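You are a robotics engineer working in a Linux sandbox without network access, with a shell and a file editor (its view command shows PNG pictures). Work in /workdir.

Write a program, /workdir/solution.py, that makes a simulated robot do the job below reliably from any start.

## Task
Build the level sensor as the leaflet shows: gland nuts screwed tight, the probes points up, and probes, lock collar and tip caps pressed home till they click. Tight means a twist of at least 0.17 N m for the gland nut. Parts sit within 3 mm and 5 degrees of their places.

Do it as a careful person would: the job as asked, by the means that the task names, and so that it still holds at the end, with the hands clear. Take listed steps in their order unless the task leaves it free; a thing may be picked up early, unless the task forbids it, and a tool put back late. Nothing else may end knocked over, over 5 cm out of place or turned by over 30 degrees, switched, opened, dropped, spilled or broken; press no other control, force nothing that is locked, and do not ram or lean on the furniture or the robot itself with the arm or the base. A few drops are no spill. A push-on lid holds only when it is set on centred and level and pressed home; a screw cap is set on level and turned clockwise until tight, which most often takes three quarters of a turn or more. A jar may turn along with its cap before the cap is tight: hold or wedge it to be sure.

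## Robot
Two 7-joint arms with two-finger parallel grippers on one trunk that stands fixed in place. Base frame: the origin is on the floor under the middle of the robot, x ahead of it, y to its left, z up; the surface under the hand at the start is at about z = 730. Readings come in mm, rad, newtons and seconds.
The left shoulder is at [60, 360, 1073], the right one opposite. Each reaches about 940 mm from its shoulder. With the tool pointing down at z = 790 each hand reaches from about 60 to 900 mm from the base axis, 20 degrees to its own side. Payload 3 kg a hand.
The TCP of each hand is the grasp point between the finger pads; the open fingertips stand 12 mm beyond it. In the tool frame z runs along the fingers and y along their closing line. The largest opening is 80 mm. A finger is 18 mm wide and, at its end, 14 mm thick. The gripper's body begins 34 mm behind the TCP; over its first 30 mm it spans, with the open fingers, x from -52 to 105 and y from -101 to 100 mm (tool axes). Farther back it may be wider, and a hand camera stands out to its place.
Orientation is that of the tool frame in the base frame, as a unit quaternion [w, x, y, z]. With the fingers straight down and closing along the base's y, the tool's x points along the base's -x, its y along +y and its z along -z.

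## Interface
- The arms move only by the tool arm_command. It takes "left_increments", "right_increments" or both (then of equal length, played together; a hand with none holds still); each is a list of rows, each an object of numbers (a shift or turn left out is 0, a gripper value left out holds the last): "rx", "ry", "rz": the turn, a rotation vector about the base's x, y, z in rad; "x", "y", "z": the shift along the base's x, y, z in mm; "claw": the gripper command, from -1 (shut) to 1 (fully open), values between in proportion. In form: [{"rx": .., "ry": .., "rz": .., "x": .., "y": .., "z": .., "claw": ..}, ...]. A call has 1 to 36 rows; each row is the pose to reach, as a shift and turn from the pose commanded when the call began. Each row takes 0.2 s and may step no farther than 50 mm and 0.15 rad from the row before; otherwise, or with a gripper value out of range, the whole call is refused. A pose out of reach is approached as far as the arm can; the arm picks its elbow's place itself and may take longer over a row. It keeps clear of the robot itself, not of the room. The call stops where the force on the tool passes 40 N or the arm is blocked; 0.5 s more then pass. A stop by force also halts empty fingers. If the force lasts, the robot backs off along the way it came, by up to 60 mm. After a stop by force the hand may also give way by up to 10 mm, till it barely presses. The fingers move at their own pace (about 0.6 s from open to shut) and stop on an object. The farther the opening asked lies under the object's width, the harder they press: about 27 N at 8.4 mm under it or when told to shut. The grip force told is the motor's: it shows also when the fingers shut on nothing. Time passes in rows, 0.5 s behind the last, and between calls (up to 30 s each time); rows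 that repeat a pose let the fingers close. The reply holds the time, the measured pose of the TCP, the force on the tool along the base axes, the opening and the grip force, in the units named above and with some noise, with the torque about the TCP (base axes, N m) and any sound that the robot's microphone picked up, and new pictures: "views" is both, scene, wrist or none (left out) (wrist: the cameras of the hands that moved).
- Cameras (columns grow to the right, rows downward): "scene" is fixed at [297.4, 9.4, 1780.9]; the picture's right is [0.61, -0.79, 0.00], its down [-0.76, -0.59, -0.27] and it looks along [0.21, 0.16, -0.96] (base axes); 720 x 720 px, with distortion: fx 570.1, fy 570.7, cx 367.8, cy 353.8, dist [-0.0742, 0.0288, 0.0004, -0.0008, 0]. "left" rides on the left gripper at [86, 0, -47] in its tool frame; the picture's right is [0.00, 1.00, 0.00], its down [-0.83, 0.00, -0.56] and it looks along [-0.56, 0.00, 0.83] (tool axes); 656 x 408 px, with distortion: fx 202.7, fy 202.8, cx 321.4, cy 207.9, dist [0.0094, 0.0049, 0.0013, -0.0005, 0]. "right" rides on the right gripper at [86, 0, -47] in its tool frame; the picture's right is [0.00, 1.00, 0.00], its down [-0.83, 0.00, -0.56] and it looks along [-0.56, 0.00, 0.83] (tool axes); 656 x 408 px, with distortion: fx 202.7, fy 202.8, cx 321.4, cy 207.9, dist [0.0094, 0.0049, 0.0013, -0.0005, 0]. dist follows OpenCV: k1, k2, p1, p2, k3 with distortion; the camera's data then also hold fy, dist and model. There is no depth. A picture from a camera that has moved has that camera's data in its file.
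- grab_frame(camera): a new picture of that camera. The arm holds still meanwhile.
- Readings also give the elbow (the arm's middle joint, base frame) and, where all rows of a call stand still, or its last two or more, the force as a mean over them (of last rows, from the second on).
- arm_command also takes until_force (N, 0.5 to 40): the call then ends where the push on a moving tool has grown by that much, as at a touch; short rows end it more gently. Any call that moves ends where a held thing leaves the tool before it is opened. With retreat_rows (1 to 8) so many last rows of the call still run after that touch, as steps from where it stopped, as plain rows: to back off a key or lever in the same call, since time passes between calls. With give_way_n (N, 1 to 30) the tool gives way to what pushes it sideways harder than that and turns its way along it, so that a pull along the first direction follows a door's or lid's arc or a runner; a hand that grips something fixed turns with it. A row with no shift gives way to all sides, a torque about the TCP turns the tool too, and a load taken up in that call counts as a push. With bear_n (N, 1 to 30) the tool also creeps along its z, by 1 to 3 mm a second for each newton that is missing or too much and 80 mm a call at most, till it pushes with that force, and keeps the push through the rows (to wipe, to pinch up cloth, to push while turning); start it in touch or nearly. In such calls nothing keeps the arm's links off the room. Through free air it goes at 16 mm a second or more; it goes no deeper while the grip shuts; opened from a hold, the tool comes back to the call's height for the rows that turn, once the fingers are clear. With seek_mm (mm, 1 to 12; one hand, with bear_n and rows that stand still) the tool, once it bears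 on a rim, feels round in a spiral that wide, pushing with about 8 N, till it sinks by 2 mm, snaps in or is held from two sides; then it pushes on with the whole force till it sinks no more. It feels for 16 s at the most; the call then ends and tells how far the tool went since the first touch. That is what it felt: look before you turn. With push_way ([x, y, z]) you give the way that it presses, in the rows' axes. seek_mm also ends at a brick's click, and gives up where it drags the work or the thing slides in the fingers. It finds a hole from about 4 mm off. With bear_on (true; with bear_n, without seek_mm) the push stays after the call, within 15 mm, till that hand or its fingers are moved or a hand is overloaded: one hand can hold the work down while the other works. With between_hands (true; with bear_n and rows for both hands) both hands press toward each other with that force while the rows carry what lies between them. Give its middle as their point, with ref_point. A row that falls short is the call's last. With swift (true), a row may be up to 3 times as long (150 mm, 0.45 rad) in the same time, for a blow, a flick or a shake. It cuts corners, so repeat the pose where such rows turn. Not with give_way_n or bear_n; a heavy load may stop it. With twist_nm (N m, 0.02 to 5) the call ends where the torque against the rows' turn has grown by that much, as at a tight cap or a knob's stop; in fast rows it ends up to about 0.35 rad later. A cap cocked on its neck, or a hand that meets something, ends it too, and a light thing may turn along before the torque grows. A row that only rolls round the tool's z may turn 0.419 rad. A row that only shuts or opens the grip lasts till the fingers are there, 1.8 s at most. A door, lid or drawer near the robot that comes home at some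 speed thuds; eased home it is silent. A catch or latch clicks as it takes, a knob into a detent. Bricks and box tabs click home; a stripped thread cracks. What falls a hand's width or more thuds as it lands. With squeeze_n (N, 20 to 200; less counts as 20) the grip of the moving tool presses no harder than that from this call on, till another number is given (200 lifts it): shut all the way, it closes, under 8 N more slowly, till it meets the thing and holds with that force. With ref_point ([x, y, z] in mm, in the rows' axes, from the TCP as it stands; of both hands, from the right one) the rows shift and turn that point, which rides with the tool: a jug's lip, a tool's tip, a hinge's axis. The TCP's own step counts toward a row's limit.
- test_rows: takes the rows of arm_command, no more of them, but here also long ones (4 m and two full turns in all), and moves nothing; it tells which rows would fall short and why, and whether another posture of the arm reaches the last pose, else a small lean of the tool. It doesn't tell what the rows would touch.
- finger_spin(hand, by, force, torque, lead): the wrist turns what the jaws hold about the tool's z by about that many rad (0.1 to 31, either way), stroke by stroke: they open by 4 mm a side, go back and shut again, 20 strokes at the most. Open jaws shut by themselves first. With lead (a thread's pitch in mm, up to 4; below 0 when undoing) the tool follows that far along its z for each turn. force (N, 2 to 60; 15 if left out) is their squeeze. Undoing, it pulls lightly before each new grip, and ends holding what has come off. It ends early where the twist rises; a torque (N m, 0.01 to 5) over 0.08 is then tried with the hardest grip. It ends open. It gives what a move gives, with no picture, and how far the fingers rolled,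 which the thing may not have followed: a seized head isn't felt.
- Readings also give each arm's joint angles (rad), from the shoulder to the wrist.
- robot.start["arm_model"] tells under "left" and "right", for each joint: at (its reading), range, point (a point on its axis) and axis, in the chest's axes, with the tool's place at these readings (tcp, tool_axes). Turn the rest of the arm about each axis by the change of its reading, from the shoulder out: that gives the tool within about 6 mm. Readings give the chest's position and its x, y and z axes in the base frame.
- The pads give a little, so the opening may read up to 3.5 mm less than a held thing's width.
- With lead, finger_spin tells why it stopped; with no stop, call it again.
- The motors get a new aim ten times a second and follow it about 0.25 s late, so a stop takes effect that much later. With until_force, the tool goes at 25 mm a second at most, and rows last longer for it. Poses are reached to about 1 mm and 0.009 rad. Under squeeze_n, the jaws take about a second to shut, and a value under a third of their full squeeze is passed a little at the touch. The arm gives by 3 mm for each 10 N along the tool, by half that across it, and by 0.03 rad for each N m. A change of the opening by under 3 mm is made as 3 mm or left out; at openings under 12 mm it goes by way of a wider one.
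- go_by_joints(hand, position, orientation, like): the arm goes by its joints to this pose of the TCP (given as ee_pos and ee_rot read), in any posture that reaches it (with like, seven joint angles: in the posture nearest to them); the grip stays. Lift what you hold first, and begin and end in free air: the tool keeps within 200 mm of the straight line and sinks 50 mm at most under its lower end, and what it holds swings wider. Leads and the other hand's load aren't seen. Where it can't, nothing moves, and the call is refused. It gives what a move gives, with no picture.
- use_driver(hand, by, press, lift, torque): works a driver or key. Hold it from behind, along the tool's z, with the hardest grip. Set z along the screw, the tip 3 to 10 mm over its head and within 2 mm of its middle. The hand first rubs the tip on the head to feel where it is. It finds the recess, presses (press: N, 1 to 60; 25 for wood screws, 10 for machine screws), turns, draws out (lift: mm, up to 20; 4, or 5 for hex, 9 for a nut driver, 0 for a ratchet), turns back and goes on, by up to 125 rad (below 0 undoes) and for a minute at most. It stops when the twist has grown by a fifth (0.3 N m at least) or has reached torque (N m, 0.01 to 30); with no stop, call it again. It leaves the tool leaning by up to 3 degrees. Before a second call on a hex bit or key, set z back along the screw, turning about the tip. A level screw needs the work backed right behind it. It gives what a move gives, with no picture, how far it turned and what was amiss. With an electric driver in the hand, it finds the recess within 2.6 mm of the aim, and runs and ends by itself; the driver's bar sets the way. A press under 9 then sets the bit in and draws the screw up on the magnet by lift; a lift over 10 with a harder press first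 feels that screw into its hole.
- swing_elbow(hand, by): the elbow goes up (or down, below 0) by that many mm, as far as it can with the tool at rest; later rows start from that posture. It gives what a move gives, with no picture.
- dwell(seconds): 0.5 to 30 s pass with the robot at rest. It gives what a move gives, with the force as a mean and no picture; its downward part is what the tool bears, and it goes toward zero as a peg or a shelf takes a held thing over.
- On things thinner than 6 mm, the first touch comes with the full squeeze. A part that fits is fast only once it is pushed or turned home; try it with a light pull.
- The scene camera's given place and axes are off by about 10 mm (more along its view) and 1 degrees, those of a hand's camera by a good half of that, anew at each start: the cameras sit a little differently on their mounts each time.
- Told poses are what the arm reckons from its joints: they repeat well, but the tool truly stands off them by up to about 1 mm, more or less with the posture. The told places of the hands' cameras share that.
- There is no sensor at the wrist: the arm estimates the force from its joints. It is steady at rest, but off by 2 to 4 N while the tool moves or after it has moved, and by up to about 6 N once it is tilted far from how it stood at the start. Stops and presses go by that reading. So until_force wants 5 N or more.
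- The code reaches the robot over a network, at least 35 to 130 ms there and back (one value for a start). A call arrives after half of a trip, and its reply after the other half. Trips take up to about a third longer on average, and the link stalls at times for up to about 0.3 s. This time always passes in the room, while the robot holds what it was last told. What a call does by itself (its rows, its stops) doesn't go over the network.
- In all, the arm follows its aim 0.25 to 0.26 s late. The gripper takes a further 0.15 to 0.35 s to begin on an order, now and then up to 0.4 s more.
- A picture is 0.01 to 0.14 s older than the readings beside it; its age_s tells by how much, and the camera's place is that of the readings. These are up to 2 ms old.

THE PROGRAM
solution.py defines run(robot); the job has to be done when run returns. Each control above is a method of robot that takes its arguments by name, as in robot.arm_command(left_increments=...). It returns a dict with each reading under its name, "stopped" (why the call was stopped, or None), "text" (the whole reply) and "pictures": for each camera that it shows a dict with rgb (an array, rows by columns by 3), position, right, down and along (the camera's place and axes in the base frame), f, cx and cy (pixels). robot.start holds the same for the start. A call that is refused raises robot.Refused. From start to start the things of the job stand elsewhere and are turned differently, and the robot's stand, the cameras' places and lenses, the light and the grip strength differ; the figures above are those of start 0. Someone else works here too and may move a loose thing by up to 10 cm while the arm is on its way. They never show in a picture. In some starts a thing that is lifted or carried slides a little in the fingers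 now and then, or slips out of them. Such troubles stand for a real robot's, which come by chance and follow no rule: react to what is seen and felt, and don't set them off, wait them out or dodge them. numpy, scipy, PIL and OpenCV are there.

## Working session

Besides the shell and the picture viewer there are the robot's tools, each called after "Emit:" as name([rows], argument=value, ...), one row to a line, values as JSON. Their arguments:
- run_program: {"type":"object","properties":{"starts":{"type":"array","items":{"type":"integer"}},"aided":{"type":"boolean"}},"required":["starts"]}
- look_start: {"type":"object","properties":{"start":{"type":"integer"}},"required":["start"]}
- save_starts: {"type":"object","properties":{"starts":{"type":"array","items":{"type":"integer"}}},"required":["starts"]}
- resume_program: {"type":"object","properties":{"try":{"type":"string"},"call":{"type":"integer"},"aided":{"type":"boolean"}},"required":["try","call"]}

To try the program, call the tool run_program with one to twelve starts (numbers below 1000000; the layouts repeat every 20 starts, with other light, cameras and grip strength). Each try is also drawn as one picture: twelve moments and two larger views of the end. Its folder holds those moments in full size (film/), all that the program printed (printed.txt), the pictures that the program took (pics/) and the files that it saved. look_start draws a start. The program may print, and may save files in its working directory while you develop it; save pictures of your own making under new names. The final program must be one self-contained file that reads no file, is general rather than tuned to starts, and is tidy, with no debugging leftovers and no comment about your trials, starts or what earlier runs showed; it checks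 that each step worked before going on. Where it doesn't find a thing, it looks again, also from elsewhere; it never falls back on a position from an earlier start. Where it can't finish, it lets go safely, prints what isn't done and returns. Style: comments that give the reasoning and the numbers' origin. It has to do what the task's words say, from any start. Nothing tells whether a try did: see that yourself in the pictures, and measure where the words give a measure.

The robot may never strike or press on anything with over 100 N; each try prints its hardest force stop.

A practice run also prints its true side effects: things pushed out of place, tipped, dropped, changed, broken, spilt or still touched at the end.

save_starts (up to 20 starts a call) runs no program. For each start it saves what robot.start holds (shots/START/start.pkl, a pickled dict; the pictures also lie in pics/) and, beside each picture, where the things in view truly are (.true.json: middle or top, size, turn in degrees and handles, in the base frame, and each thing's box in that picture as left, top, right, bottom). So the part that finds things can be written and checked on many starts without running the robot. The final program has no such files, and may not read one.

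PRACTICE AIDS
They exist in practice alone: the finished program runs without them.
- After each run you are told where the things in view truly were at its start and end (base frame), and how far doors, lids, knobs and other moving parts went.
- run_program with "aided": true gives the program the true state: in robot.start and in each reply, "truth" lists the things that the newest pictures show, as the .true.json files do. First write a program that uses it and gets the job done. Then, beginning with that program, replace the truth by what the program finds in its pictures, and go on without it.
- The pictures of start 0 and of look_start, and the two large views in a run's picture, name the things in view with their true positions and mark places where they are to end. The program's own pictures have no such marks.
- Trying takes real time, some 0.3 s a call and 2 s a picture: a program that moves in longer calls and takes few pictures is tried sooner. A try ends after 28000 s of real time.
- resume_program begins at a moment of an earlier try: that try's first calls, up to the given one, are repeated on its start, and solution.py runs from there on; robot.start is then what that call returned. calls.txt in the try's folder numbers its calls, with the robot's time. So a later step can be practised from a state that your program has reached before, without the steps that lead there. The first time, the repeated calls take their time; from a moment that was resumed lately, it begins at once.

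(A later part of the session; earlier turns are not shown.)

View /workdir/tmp/a.png

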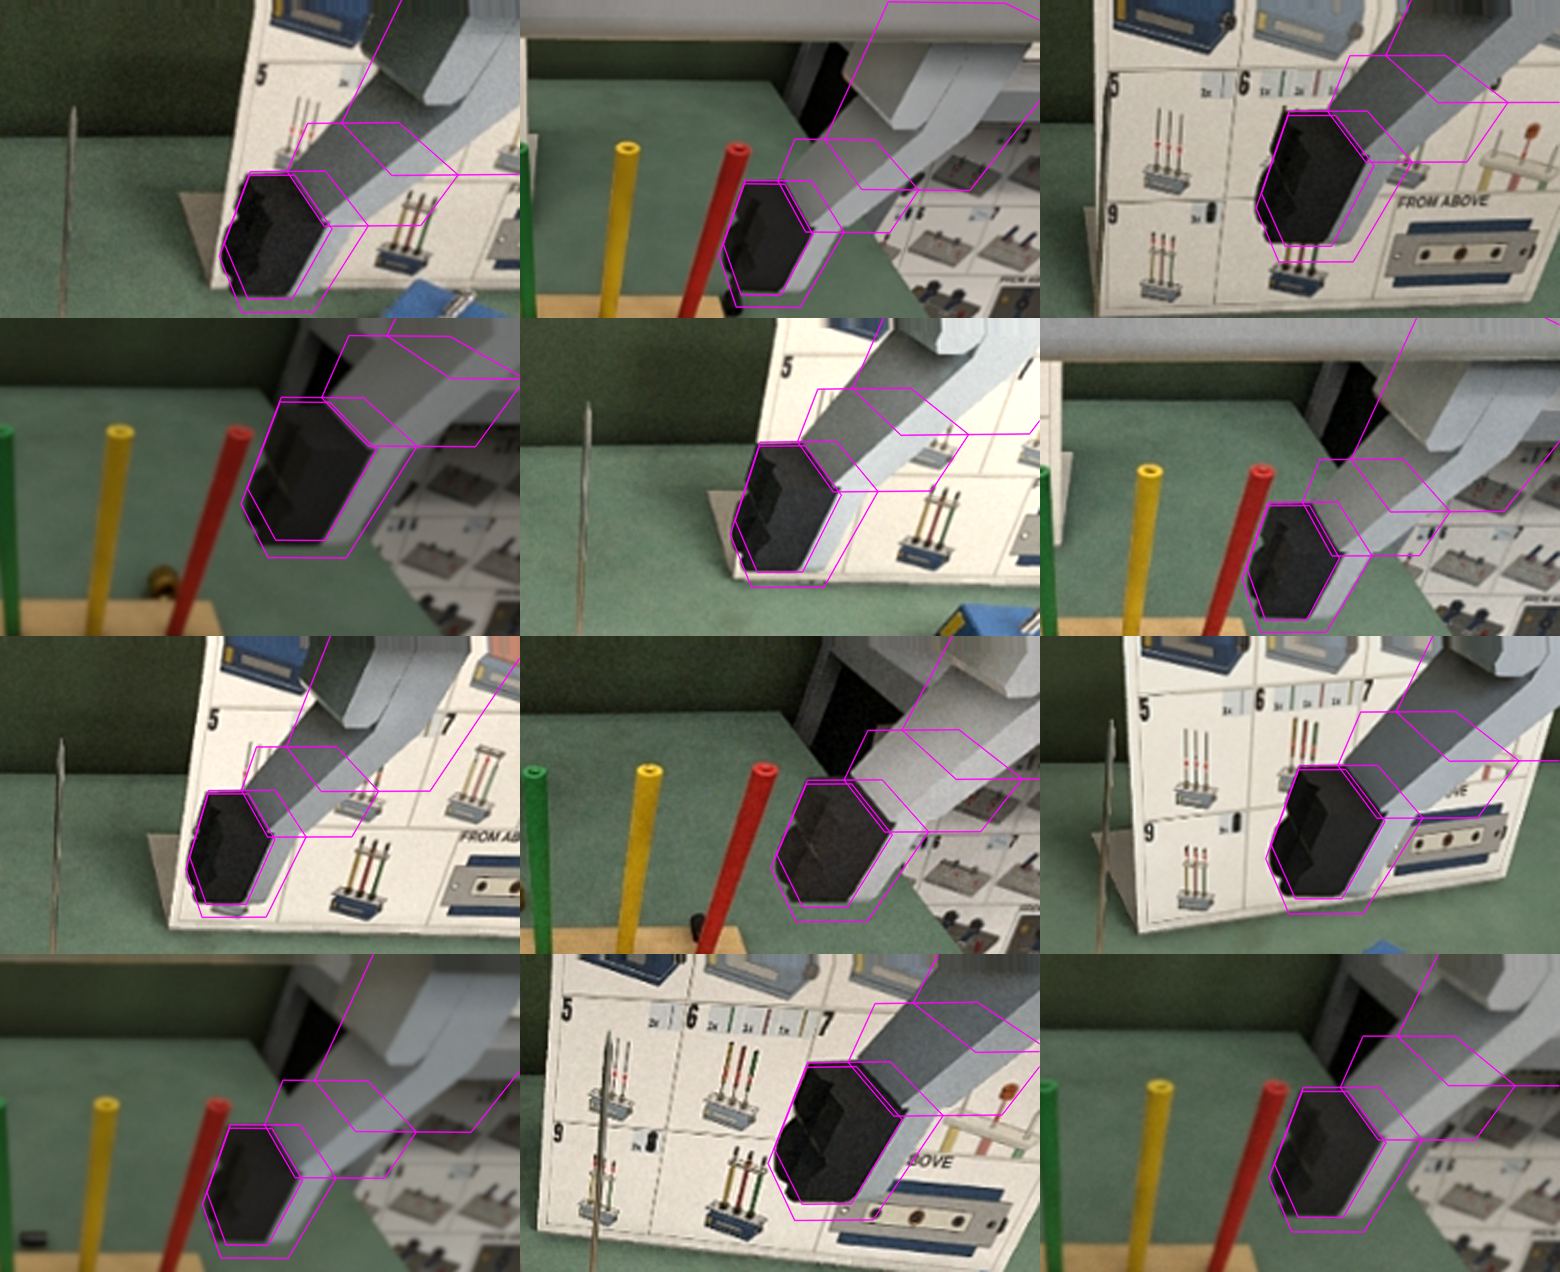

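```bash
cd /workdir && ls && wc src/* && cat src/10_geometry.py
```

```text
pics
runs
shots
solution.py
src
start0
tmp
  103   415  3182 src/10_geometry.py
  217  1463 11359 src/20_sight.py
  320  1878 14541 total
import itertools
from collections import namedtuple

import cv2
import numpy as np
from scipy.ndimage import map_coordinates
from scipy.spatial.transform import Rotation

# ---------------------------------------------------------------------------
# Geometry. Lengths are in mm and angles in degrees; a pose is a 4 x 4 matrix.
# ---------------------------------------------------------------------------

UP = np.array([0., 0., 1.])
FINGERS_DOWN = np.diag([-1., 1., -1., 1.])


def pose_of(place, rotation=np.eye(3)):
    pose = np.eye(4)
    pose[:3, :3], pose[:3, 3] = rotation, place
    return pose


def frame(place=(0, 0, 0), yaw=0., tilt=0.):
    """The pose whose z axis leans by `tilt` toward the bearing `yaw`."""
    (cy, ct), (sy, st) = np.cos(np.radians([yaw, tilt])), np.sin(np.radians([yaw, tilt]))
    return pose_of(place, [[cy * ct, -sy, cy * st], [sy * ct, cy, sy * st], [-st, 0, ct]])


def nudge(step):
    """The pose of a shift (mm) and a rotation vector (degrees)."""
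    return pose_of(step[:3], cv2.Rodrigues(np.radians(step[3:6]))[0])


def inverse(pose):
    return pose_of(-pose[:3, 3] @ pose[:3, :3], pose[:3, :3].T)


def carry(pose, points):
    return np.asarray(points, float) @ pose[:3, :3].T + pose[:3, 3]


def bearing(vector):
    return np.degrees(np.arctan2(vector[1], vector[0]))


def heading(yaw):
    return frame(yaw=yaw)[:3, 0]


def tilt_of(pose):
    return np.degrees(np.arccos(np.clip(pose[2, 2], -1, 1)))


def wrap(angle, period=360):
    return (angle + period / 2) % period - period / 2


def apart(a, b):
    """The distance of two places as seen from above."""
    return np.hypot(a[0] - b[0], a[1] - b[1])


def spread(low, high, step):
    return np.linspace(low, high, int(np.ceil(abs(high - low) / step)) + 1)


def block(xs, ys, zs, step=1e9):
    """Points on the edges and faces of a box, at most `step` apart."""
    grid = np.stack(np.meshgrid(*[spread(*ends, step) for ends in (xs, ys, zs)]), -1).reshape(-1, 3)
    return grid[((grid == grid.min(0)) | (grid == grid.max(0))).any(1)]


def slab(length, width, zs, at=(0, 0), step=6):
    return block((-length / 2, length / 2), (-width / 2, width / 2), zs, step) + (*at, 0)


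def lathe(profile, at=(0, 0), sides=20):
    """Points on a body of revolution with this profile of (radius, height)."""
    angles = np.arange(sides) * 2 * np.pi / sides
    return np.vstack([np.c_[at[0] + r * np.cos(angles), at[1] + r * np.sin(angles), np.full(sides, z)]
                      for r, z in profile])


def rod(radius, zs, at=(0, 0), sides=12):
    return lathe([(radius, z) for z in spread(*zs, 10)], at, sides)


class Stance(namedtuple('Stance', 'place yaw lean')):
    """A pose of the TCP with a level closing line. The camera looks along
    `yaw`, and a positive `lean` raises it. Unlike a matrix, the yaw keeps
    count of whole turns, as the wrist has to."""

    @property
    def pose(self):
        return frame(self.place, self.yaw, self.lean) @ FINGERS_DOWN

    def shifted(self, step):
        return self._replace(place=self.place + step)

    def toward(self, other, share):
        return Stance(*[a + (b - a) * share for a, b in zip(self, other)])
```

```bash
cd /workdir && cat src/20_sight.py && cat tmp/dev.py && cat tmp/t1.py
```

```text
# ---------------------------------------------------------------------------
# Seeing. Colours say roughly where a thing is; its outlines say exactly.
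# ---------------------------------------------------------------------------

TABLE_RGB = np.array([100., 118., 98.])   # every camera is balanced to show the table so


def ramp(value, none, full):
    return np.clip((value - none) / (full - none), 0, 1)


def hue_near(view, red, blue, red_reach, blue_reach):
    off = np.hypot((view.red - red) / red_reach, (view.blue - blue) / blue_reach)
    return ramp(off, 1.4, 0.6)


# How much each pixel looks like a material, from 0 to 1. red and blue are
# log(R/G) and log(B/G), which shade hardly changes; light is G over the table's G.
LOOKS = {
    'table': lambda v: hue_near(v, -0.16, -0.19, 0.13, 0.13) * ramp(v.light, 0.35, 0.55),
    'wood': lambda v: hue_near(v, 0.21, -0.44, 0.14, 0.17) * ramp(v.light, 0.5, 0.7),
    'white': lambda v: hue_near(v, 0.05, -0.08, 0.12, 0.17) * ramp(v.light, 0.9, 1.2),
    'steel': lambda v: hue_near(v, 0.03, -0.03, 0.12, 0.2) * ramp(v.light, 0.35, 0.55),
    'blue': lambda v: ramp(v.blue - v.red, 0.2, 0.5),
    'rust': lambda v: hue_near(v, 0.83, -0.35, 0.35, 0.35),
    'brass': lambda v: ramp(v.blue, -0.52, -0.8) * ramp(v.red, 0.75, 0.55) * ramp(v.red, -0.4, -0.2),
    'orange': lambda v: ramp(v.red, 0.45, 0.7) * ramp(v.blue, -0.55, -0.8),
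    'yellow': lambda v: ramp(v.blue, -0.7, -1.2) * ramp(v.red, 0.7, 0.5) * ramp(v.red, -0.4, -0.2),
    'red': lambda v: ramp(v.red, 0.6, 1.0) * ramp(v.blue, -0.7, -0.45),
    'green': lambda v: ramp(v.red, -0.4, -0.8) * ramp(v.blue, 0.0, -0.25),
    'black': lambda v: ramp(v.light, 0.6, 0.3),
}

# The mix of R, G and B that is higher inside an outline than around it. A mix is
# linear, so blur doesn't move the edge. None takes any step in colour.
EDGES = {
    'wood': (1, -1, 0), 'blue': (-1, 0, 1), 'black': (-0.4, -0.4, -0.2), 'white': (0, 0, 1),
    'rust': (1, -1, 0), 'orange': (1, -1, 0), 'red': (1, -1, 0), 'green': (-1, 0.7, -0.3),
    'yellow': (0.4, 0.4, -1), 'steel': None, 'brass': None,
}


class Lens:
    """What is learnt about one hand's camera and holds for all its pictures."""

    def __init__(self, picture):
        self.matrix = np.array([[picture['f'], 0, picture['cx']], [0, picture['fy'], picture['cy']], [0, 0, 1.]])
        self.size = picture['rgb'].shape[1::-1]
        self.maps = cv2.initUndistortRectifyMap(self.matrix, np.array(picture['dist'], float), None,
                                                self.matrix, self.size, cv2.CV_32FC1)
        self.gain = np.ones(3)
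        self.mount = np.zeros(6)   # from the told place of the camera to the true one


class View:
    """An undistorted picture, with the pose and the opening of the hand that took it."""

    def __init__(self, picture, lens, tool, gap):
        self.lens, self.tool, self.gap = lens, tool, gap
        self.told = pose_of(picture['position'], np.array([picture[k] for k in ('right', 'down', 'along')]).T)
        self.raw = cv2.remap(picture['rgb'].astype(np.float32), *lens.maps, cv2.INTER_CUBIC,
                             borderMode=cv2.BORDER_REPLICATE).clip(0, 255)
        self.balance()

    def balance(self):
        self.rgb = self.raw * self.lens.gain.astype(np.float32)
        r, g, b = cv2.split(cv2.GaussianBlur(self.rgb, (0, 0), 0.6) + 4)   # the 4 calms the grain in the dark
        self.red, self.blue, self.light = np.log(r / g), np.log(b / g), g / (TABLE_RGB[1] + 4)
        self.looks = {}

    def look(self, material):
        if material not in self.looks:
            self.looks[material] = LOOKS[material](self).astype(np.float32)
        return self.looks[material]

    def camera(self, mount=None):
        return self.told @ nudge(self.lens.mount if mount is None else mount)

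    def project(self, points, mount=None):
        seen = carry(inverse(self.camera(mount)), points)
        seen[..., 2] = np.maximum(seen[..., 2], 5)
        return (seen @ self.lens.matrix.T)[..., :2] / seen[..., 2:]

    def paint(self, mask, points, value, rim=0):
        pixels = np.clip(self.project(points), -4000, 4000)
        hull = cv2.convexHull(np.round(pixels * 8).astype(np.int32))
        cv2.fillConvexPoly(mask, hull, value, cv2.LINE_8, 3)
        if rim:
            cv2.polylines(mask, [hull], True, value, 2 * rim, cv2.LINE_8, 3)

    def clear_of(self, pieces=(), fingers=True):
        """The mask of the pixels that show neither the hand nor these convex pieces."""
        mask = np.zeros(self.rgb.shape[:2], np.uint8)
        mask[5:-18, 7:-7] = 1   # the rims are made up by undistorting; the palm shows in the last rows
        for box in finger_boxes(self.gap) if fingers else ():
            self.paint(mask, carry(self.tool, block(*box)), 0, 3)
        for piece in pieces:
            self.paint(mask, piece, 0, 2)
        return mask


def sample(image, pixels):
    return map_coordinates(image, [pixels[..., 1], pixels[..., 0]], order=1, mode='constant')


Marks = namedtuple('Marks', 'first second share normal edge strong')


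def trace(view, mask, pixels, material, reach):
    """Walk round the convex outline of `pixels` and find the picture's edge
    within `reach` pixels of each step."""
    hull = cv2.convexHull(pixels.astype(np.float32), returnPoints=False)[:, 0]
    after = np.roll(hull, -1)
    sides = pixels[after] - pixels[hull]
    lengths = np.linalg.norm(sides, axis=1) + 1e-9
    ends = np.cumsum(lengths)
    count = int(np.clip(ends[-1] / 2, 12, 300))
    walked = (np.arange(count) + 0.5) * ends[-1] / count
    side = np.searchsorted(ends, walked)
    share = 1 - ((ends[side] - walked) / lengths[side])[:, None]
    spots = pixels[hull[side]] + share * sides[side]
    normals = sides[side][:, ::-1] * (1, -1) / lengths[side][:, None]
    shown = sample(mask, spots) > 0
    side, share, spots, normals = side[shown], share[shown], spots[shown], normals[shown]

    offsets = np.arange(-reach - 1.25, reach + 1.3, 0.5)
    across = spots[:, None] + offsets[:, None] * normals[:, None]
    colours = np.stack([sample(view.rgb[..., i], across) for i in range(3)], -1)
    steps, offsets = colours[:, :-3] - colours[:, 3:], offsets[:-3] + 0.75
    steps = np.linalg.norm(steps, axis=2) if EDGES[material] is None else steps @ EDGES[material]
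    best = np.argmax((steps * np.exp(-0.5 * (offsets / reach) ** 2))[:, 1:-1], axis=1) + 1
    before, peak, behind = (steps[np.arange(len(best)), best + i] for i in (-1, 0, 1))
    between = np.clip(0.5 * (before - behind) / np.minimum(before - 2 * peak + behind, -1e-6), -1, 1)
    edges = spots + (offsets[best] + 0.5 * between)[:, None] * normals
    return Marks(hull[side], after[side], share, normals, edges, peak > 6)   # the grain makes steps of up to 6


def adjust(outlines, doubt, views, masks, reaches=(6, 3, 2, 2)):
    """Find the numbers x for which outlines(x, view), a list of (pixels, material), lie on
    the edges in the views. x is expected within `doubt` of zero. Also returns the
    share of the outlines in sight that lie on an edge."""
    doubt = np.array(doubt, float)
    scaled = np.zeros(len(doubt))
    for reach in reaches:
        marks = [[trace(view, mask, pixels, material, reach) for pixels, material in outlines(scaled * doubt, view)]
                 for view, mask in zip(views, masks)]
        strong = np.concatenate([mark.strong for row in marks for mark in row])

        def misses(scaled):
            return np.concatenate([
                ((pixels[m.first] * (1 - m.share) + pixels[m.second] * m.share - m.edge) * m.normal).sum(1)
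                for view, row in zip(views, marks) for (pixels, _), m in zip(outlines(scaled * doubt, view), row)])

        miss = misses(scaled)
        slopes = np.array([(misses(scaled + probe) - miss) / 0.01 for probe in 0.01 * np.eye(len(doubt))]).T
        step = np.zeros(len(doubt))
        for _ in range(6):
            weights = strong / (1 + ((miss + slopes @ step) / (0.25 * reach)) ** 2)   # other things' edges count little
            step = -np.linalg.solve(slopes.T @ (slopes * weights[:, None]) + np.eye(len(doubt)),
                                    slopes.T @ (weights * miss) + scaled)
        scaled = scaled + step
    on_edge = strong & (np.abs(misses(scaled)) < 1)
    return scaled * doubt, on_edge.sum() / max(len(on_edge), 10)


class Chart:
    """A square grid laid over the table, onto which pictures are thrown."""

    def __init__(self, middle, reach, step):
        self.step = step
        line = np.arange(-reach, reach + step / 2, step)
        self.xy = np.stack(np.meshgrid(middle[0] + line, middle[1] + line, indexing='ij'), -1)

    def of(self, material, height, views, masks, how=np.mean):
        """How much each cell looks like the material if it lies at this height. Things at
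        other heights fall on other cells in each view, and so fade."""
        cells = np.dstack([self.xy, np.broadcast_to(height, self.xy.shape[:2])])
        total = count = 0
        for view, mask in zip(views, masks):
            pixels = view.project(cells).astype(np.float32)
            shown = cv2.remap(mask, pixels, None, cv2.INTER_NEAREST)
            total = total + shown * cv2.remap(view.look(material), pixels, None, cv2.INTER_LINEAR)
            count = count + shown
        return (total / np.maximum(count, 1)).astype(np.float32)

    def cover(self, layer, yaw, length, width, ahead=0.):
        """The mean of the layer under a rectangle that is turned by yaw, for each cell."""
        half = int((abs(ahead) + np.hypot(length, width) / 2) / self.step) + 1
        along, across = carry(frame(yaw=-yaw), np.dstack([*np.mgrid[-half:half + 1, -half:half + 1] * self.step,
                                                          np.zeros((2 * half + 1,) * 2)])).transpose(2, 0, 1)[:2]
        kernel = (ramp(abs(along - ahead) - length / 2, self.step / 2, -self.step / 2)
                  * ramp(abs(across) - width / 2, self.step / 2, -self.step / 2))
        return cv2.filter2D(layer, -1, (kernel / kernel.sum()).astype(np.float32), borderType=cv2.BORDER_CONSTANT)

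    def patch(self, layer, yaw, length, width, rim):
        """How much more the layer holds in a rectangle than in a rim round it."""
        share = length * width / ((length + 2 * rim) * (width + 2 * rim))
        inner = self.cover(layer, yaw, length, width)
        return inner - (self.cover(layer, yaw, length + 2 * rim, width + 2 * rim) - share * inner) / (1 - share)

    def peaks(self, score, yaws, spacing, count=1):
        """The best (score, place, yaw) of score(yaw), at least `spacing` apart."""
        scores = np.array([score(yaw) for yaw in yaws])
        best, found = scores.max(0), []
        for _ in range(count):
            cell = np.unravel_index(np.argmax(best), best.shape)
            found.append((best[cell], self.xy[cell], yaws[np.argmax(scores[:, cell[0], cell[1]])]))
            best = np.where(np.linalg.norm(self.xy - self.xy[cell], axis=2) < spacing, -9, best)
        return found


def finger_boxes(gap):
    """Each finger's end, its slant and its root as (xs, ys, zs) in tool axes."""
    steps = [((0, 14.3), (-6, 12)), ((7, 23), (-14, -6)), ((13, 32), (-34, -14))]
    return [((-9.5, 9.5), sorted(side * (gap / 2 + y) for y in ys), zs) for ys, zs in steps for side in (-1, 1)]


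import glob,json,pickle,sys,time
from PIL import Image
import os
for _f in sorted(glob.glob('/workdir/src/*.py')): exec(compile(open(_f).read(),_f,'exec'))
np.set_printoptions(suppress=True,precision=2,linewidth=170)
DIRS=sorted(glob.glob('/workdir/runs/011_*'))
def toolof(r,h):
    q=r[h+'_ee_rot']; return pose_of(r[h+'_ee_pos'],Rotation.from_quat([*q[1:],q[0]]).as_matrix())
def load(f,lens,h):
    d=pickle.load(open(f,'rb')); return View(d[0],lens,toolof(d[1],h),d[1][h+'_finger_gap'])
def lensof(f): return Lens(pickle.load(open(f,'rb'))[0])
def draw(v,pieces,size=400,pad=10,img=None,box=None):
    allp=np.vstack(pieces);lo=np.maximum(allp.min(0)-pad,0).astype(int);hi=np.minimum(allp.max(0)+pad,[655,407]).astype(int)
    if box is not None: lo,hi=np.array(box[:2]),np.array(box[2:])
    if (hi<=lo+2).any(): return np.zeros((10,10,3),np.uint8)
    sc=size/max(hi-lo); src=v.rgb if img is None else img
    if src.ndim==2: src=np.dstack([src*255.]*3)
    im=cv2.resize(src[lo[1]:hi[1],lo[0]:hi[0]].astype(np.float32),None,fx=sc,fy=sc,interpolation=cv2.INTER_CUBIC).clip(0,255).astype(np.uint8)
    for p in pieces:
        h=cv2.convexHull((((np.clip(p,-2000,2000)-lo+.5)*sc-.5)*16).astype(np.int32));cv2.polylines(im,[h],True,(255,0,255),1,cv2.LINE_AA,4)
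    return np.ascontiguousarray(im[::-1,::-1])
def label(im,t): cv2.putText(im,str(t),(2,11),0,.4,(0,255,255),1); return im
def sheet(ims,cols,f='a.png'):
    ims=[np.dstack([(i*255).clip(0,255).astype(np.uint8)]*3) if i.ndim==2 else i for i in ims]
    H=max(i.shape[0] for i in ims);W=max(i.shape[1] for i in ims)
    ims=[np.pad(i,((0,H-i.shape[0]),(0,W-i.shape[1]),(0,0))) for i in ims]
    while len(ims)%cols: ims.append(np.zeros_like(ims[0]))
    Image.fromarray(np.vstack([np.hstack(ims[i:i+cols]) for i in range(0,len(ims),cols)])).save('/workdir/tmp/'+f)
def truth(d,n): return [t for t in json.load(open(d+'/truth.json')) if n in t['name']]
exec(open('/workdir/tmp/dev.py').read())
ims=[];res={}
for d in DIRS:
    for h,o,bs in(('left','overL',['b1_0','b1_1','b1_2']),('right','overR',['b2_0','b2_1','b2_2','b2_3'])):
        t0=time.time()
        lens=lensof(f'{d}/{o}.pkl'); v=load(f'{d}/{o}.pkl',lens,h)
        ch=Chart((600,200),200,8); px=v.project(np.dstack([ch.xy,np.full(ch.xy.shape[:2],730)]))
        ok=sample(v.clear_of(),px)>0; c=np.stack([sample(v.rgb[...,i],px) for i in range(3)],-1)[ok]
        c=c[c[:,1]>np.maximum(c[:,0],c[:,2])]; lens.gain=TABLE_RGB/np.median(c,0); v.balance()
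        ch=Chart((600,450 if h=='left' else -100),450,5); m=[v.clear_of()]
        w=ch.of('wood',739,[v],m); tb=ch.of('table',730,[v],m)
        s,p,yaw=ch.peaks(lambda y:ch.patch(w-tb,y,260,250,20)*((ch.xy[...,1]>250)==(h=='left')),np.arange(-20,21,4),200)[0]
        vs=[load(f'{d}/{b}.pkl',lens,h) for b in bs]; P0=frame((*p,739),yaw)
        def out(x,v): return [(v.project(carry(P0@nudge([x[6],x[7],0,0,0,x[8]]),block((-130,130),(-125,125),(0,0.01))),x[:6]),'wood')]
        x,sup=adjust(out,[5,5,8,.7,.7,.7,8,8,3],vs,[v.clear_of() for v in vs],(20,12,6,3,2,2))
        lens.mount=x[:6]; P=P0@nudge([x[6],x[7],0,0,0,x[8]])
        tr=np.array(truth(d,'spacer' if h=='right' else 'plate')[0]['centre'])
        print(d[-2:],h[0],'%.2f'%s,p,yaw,x,'%.2f'%sup,carry(inverse(P),tr)[:2],'%.1fs'%(time.time()-t0))
        res[d,h]=(lens.gain,lens.mount,P)
        v=vs[1]
        if len(ims)<12: ims.append(draw(v,[v.project(carry(v.tool,block(*b))) for b in finger_boxes(v.gap)]+[v.project(carry(v.tool,block((-9.3,9.3),(s*v.gap/2,s*(v.gap/2+8.7)),(-5.4,8.8)))) for s in(-1,1)],520,box=(100,260,340,407)))
pickle.dump(res,open('/workdir/tmp/cal.pkl','wb')); sheet(ims,3)
```

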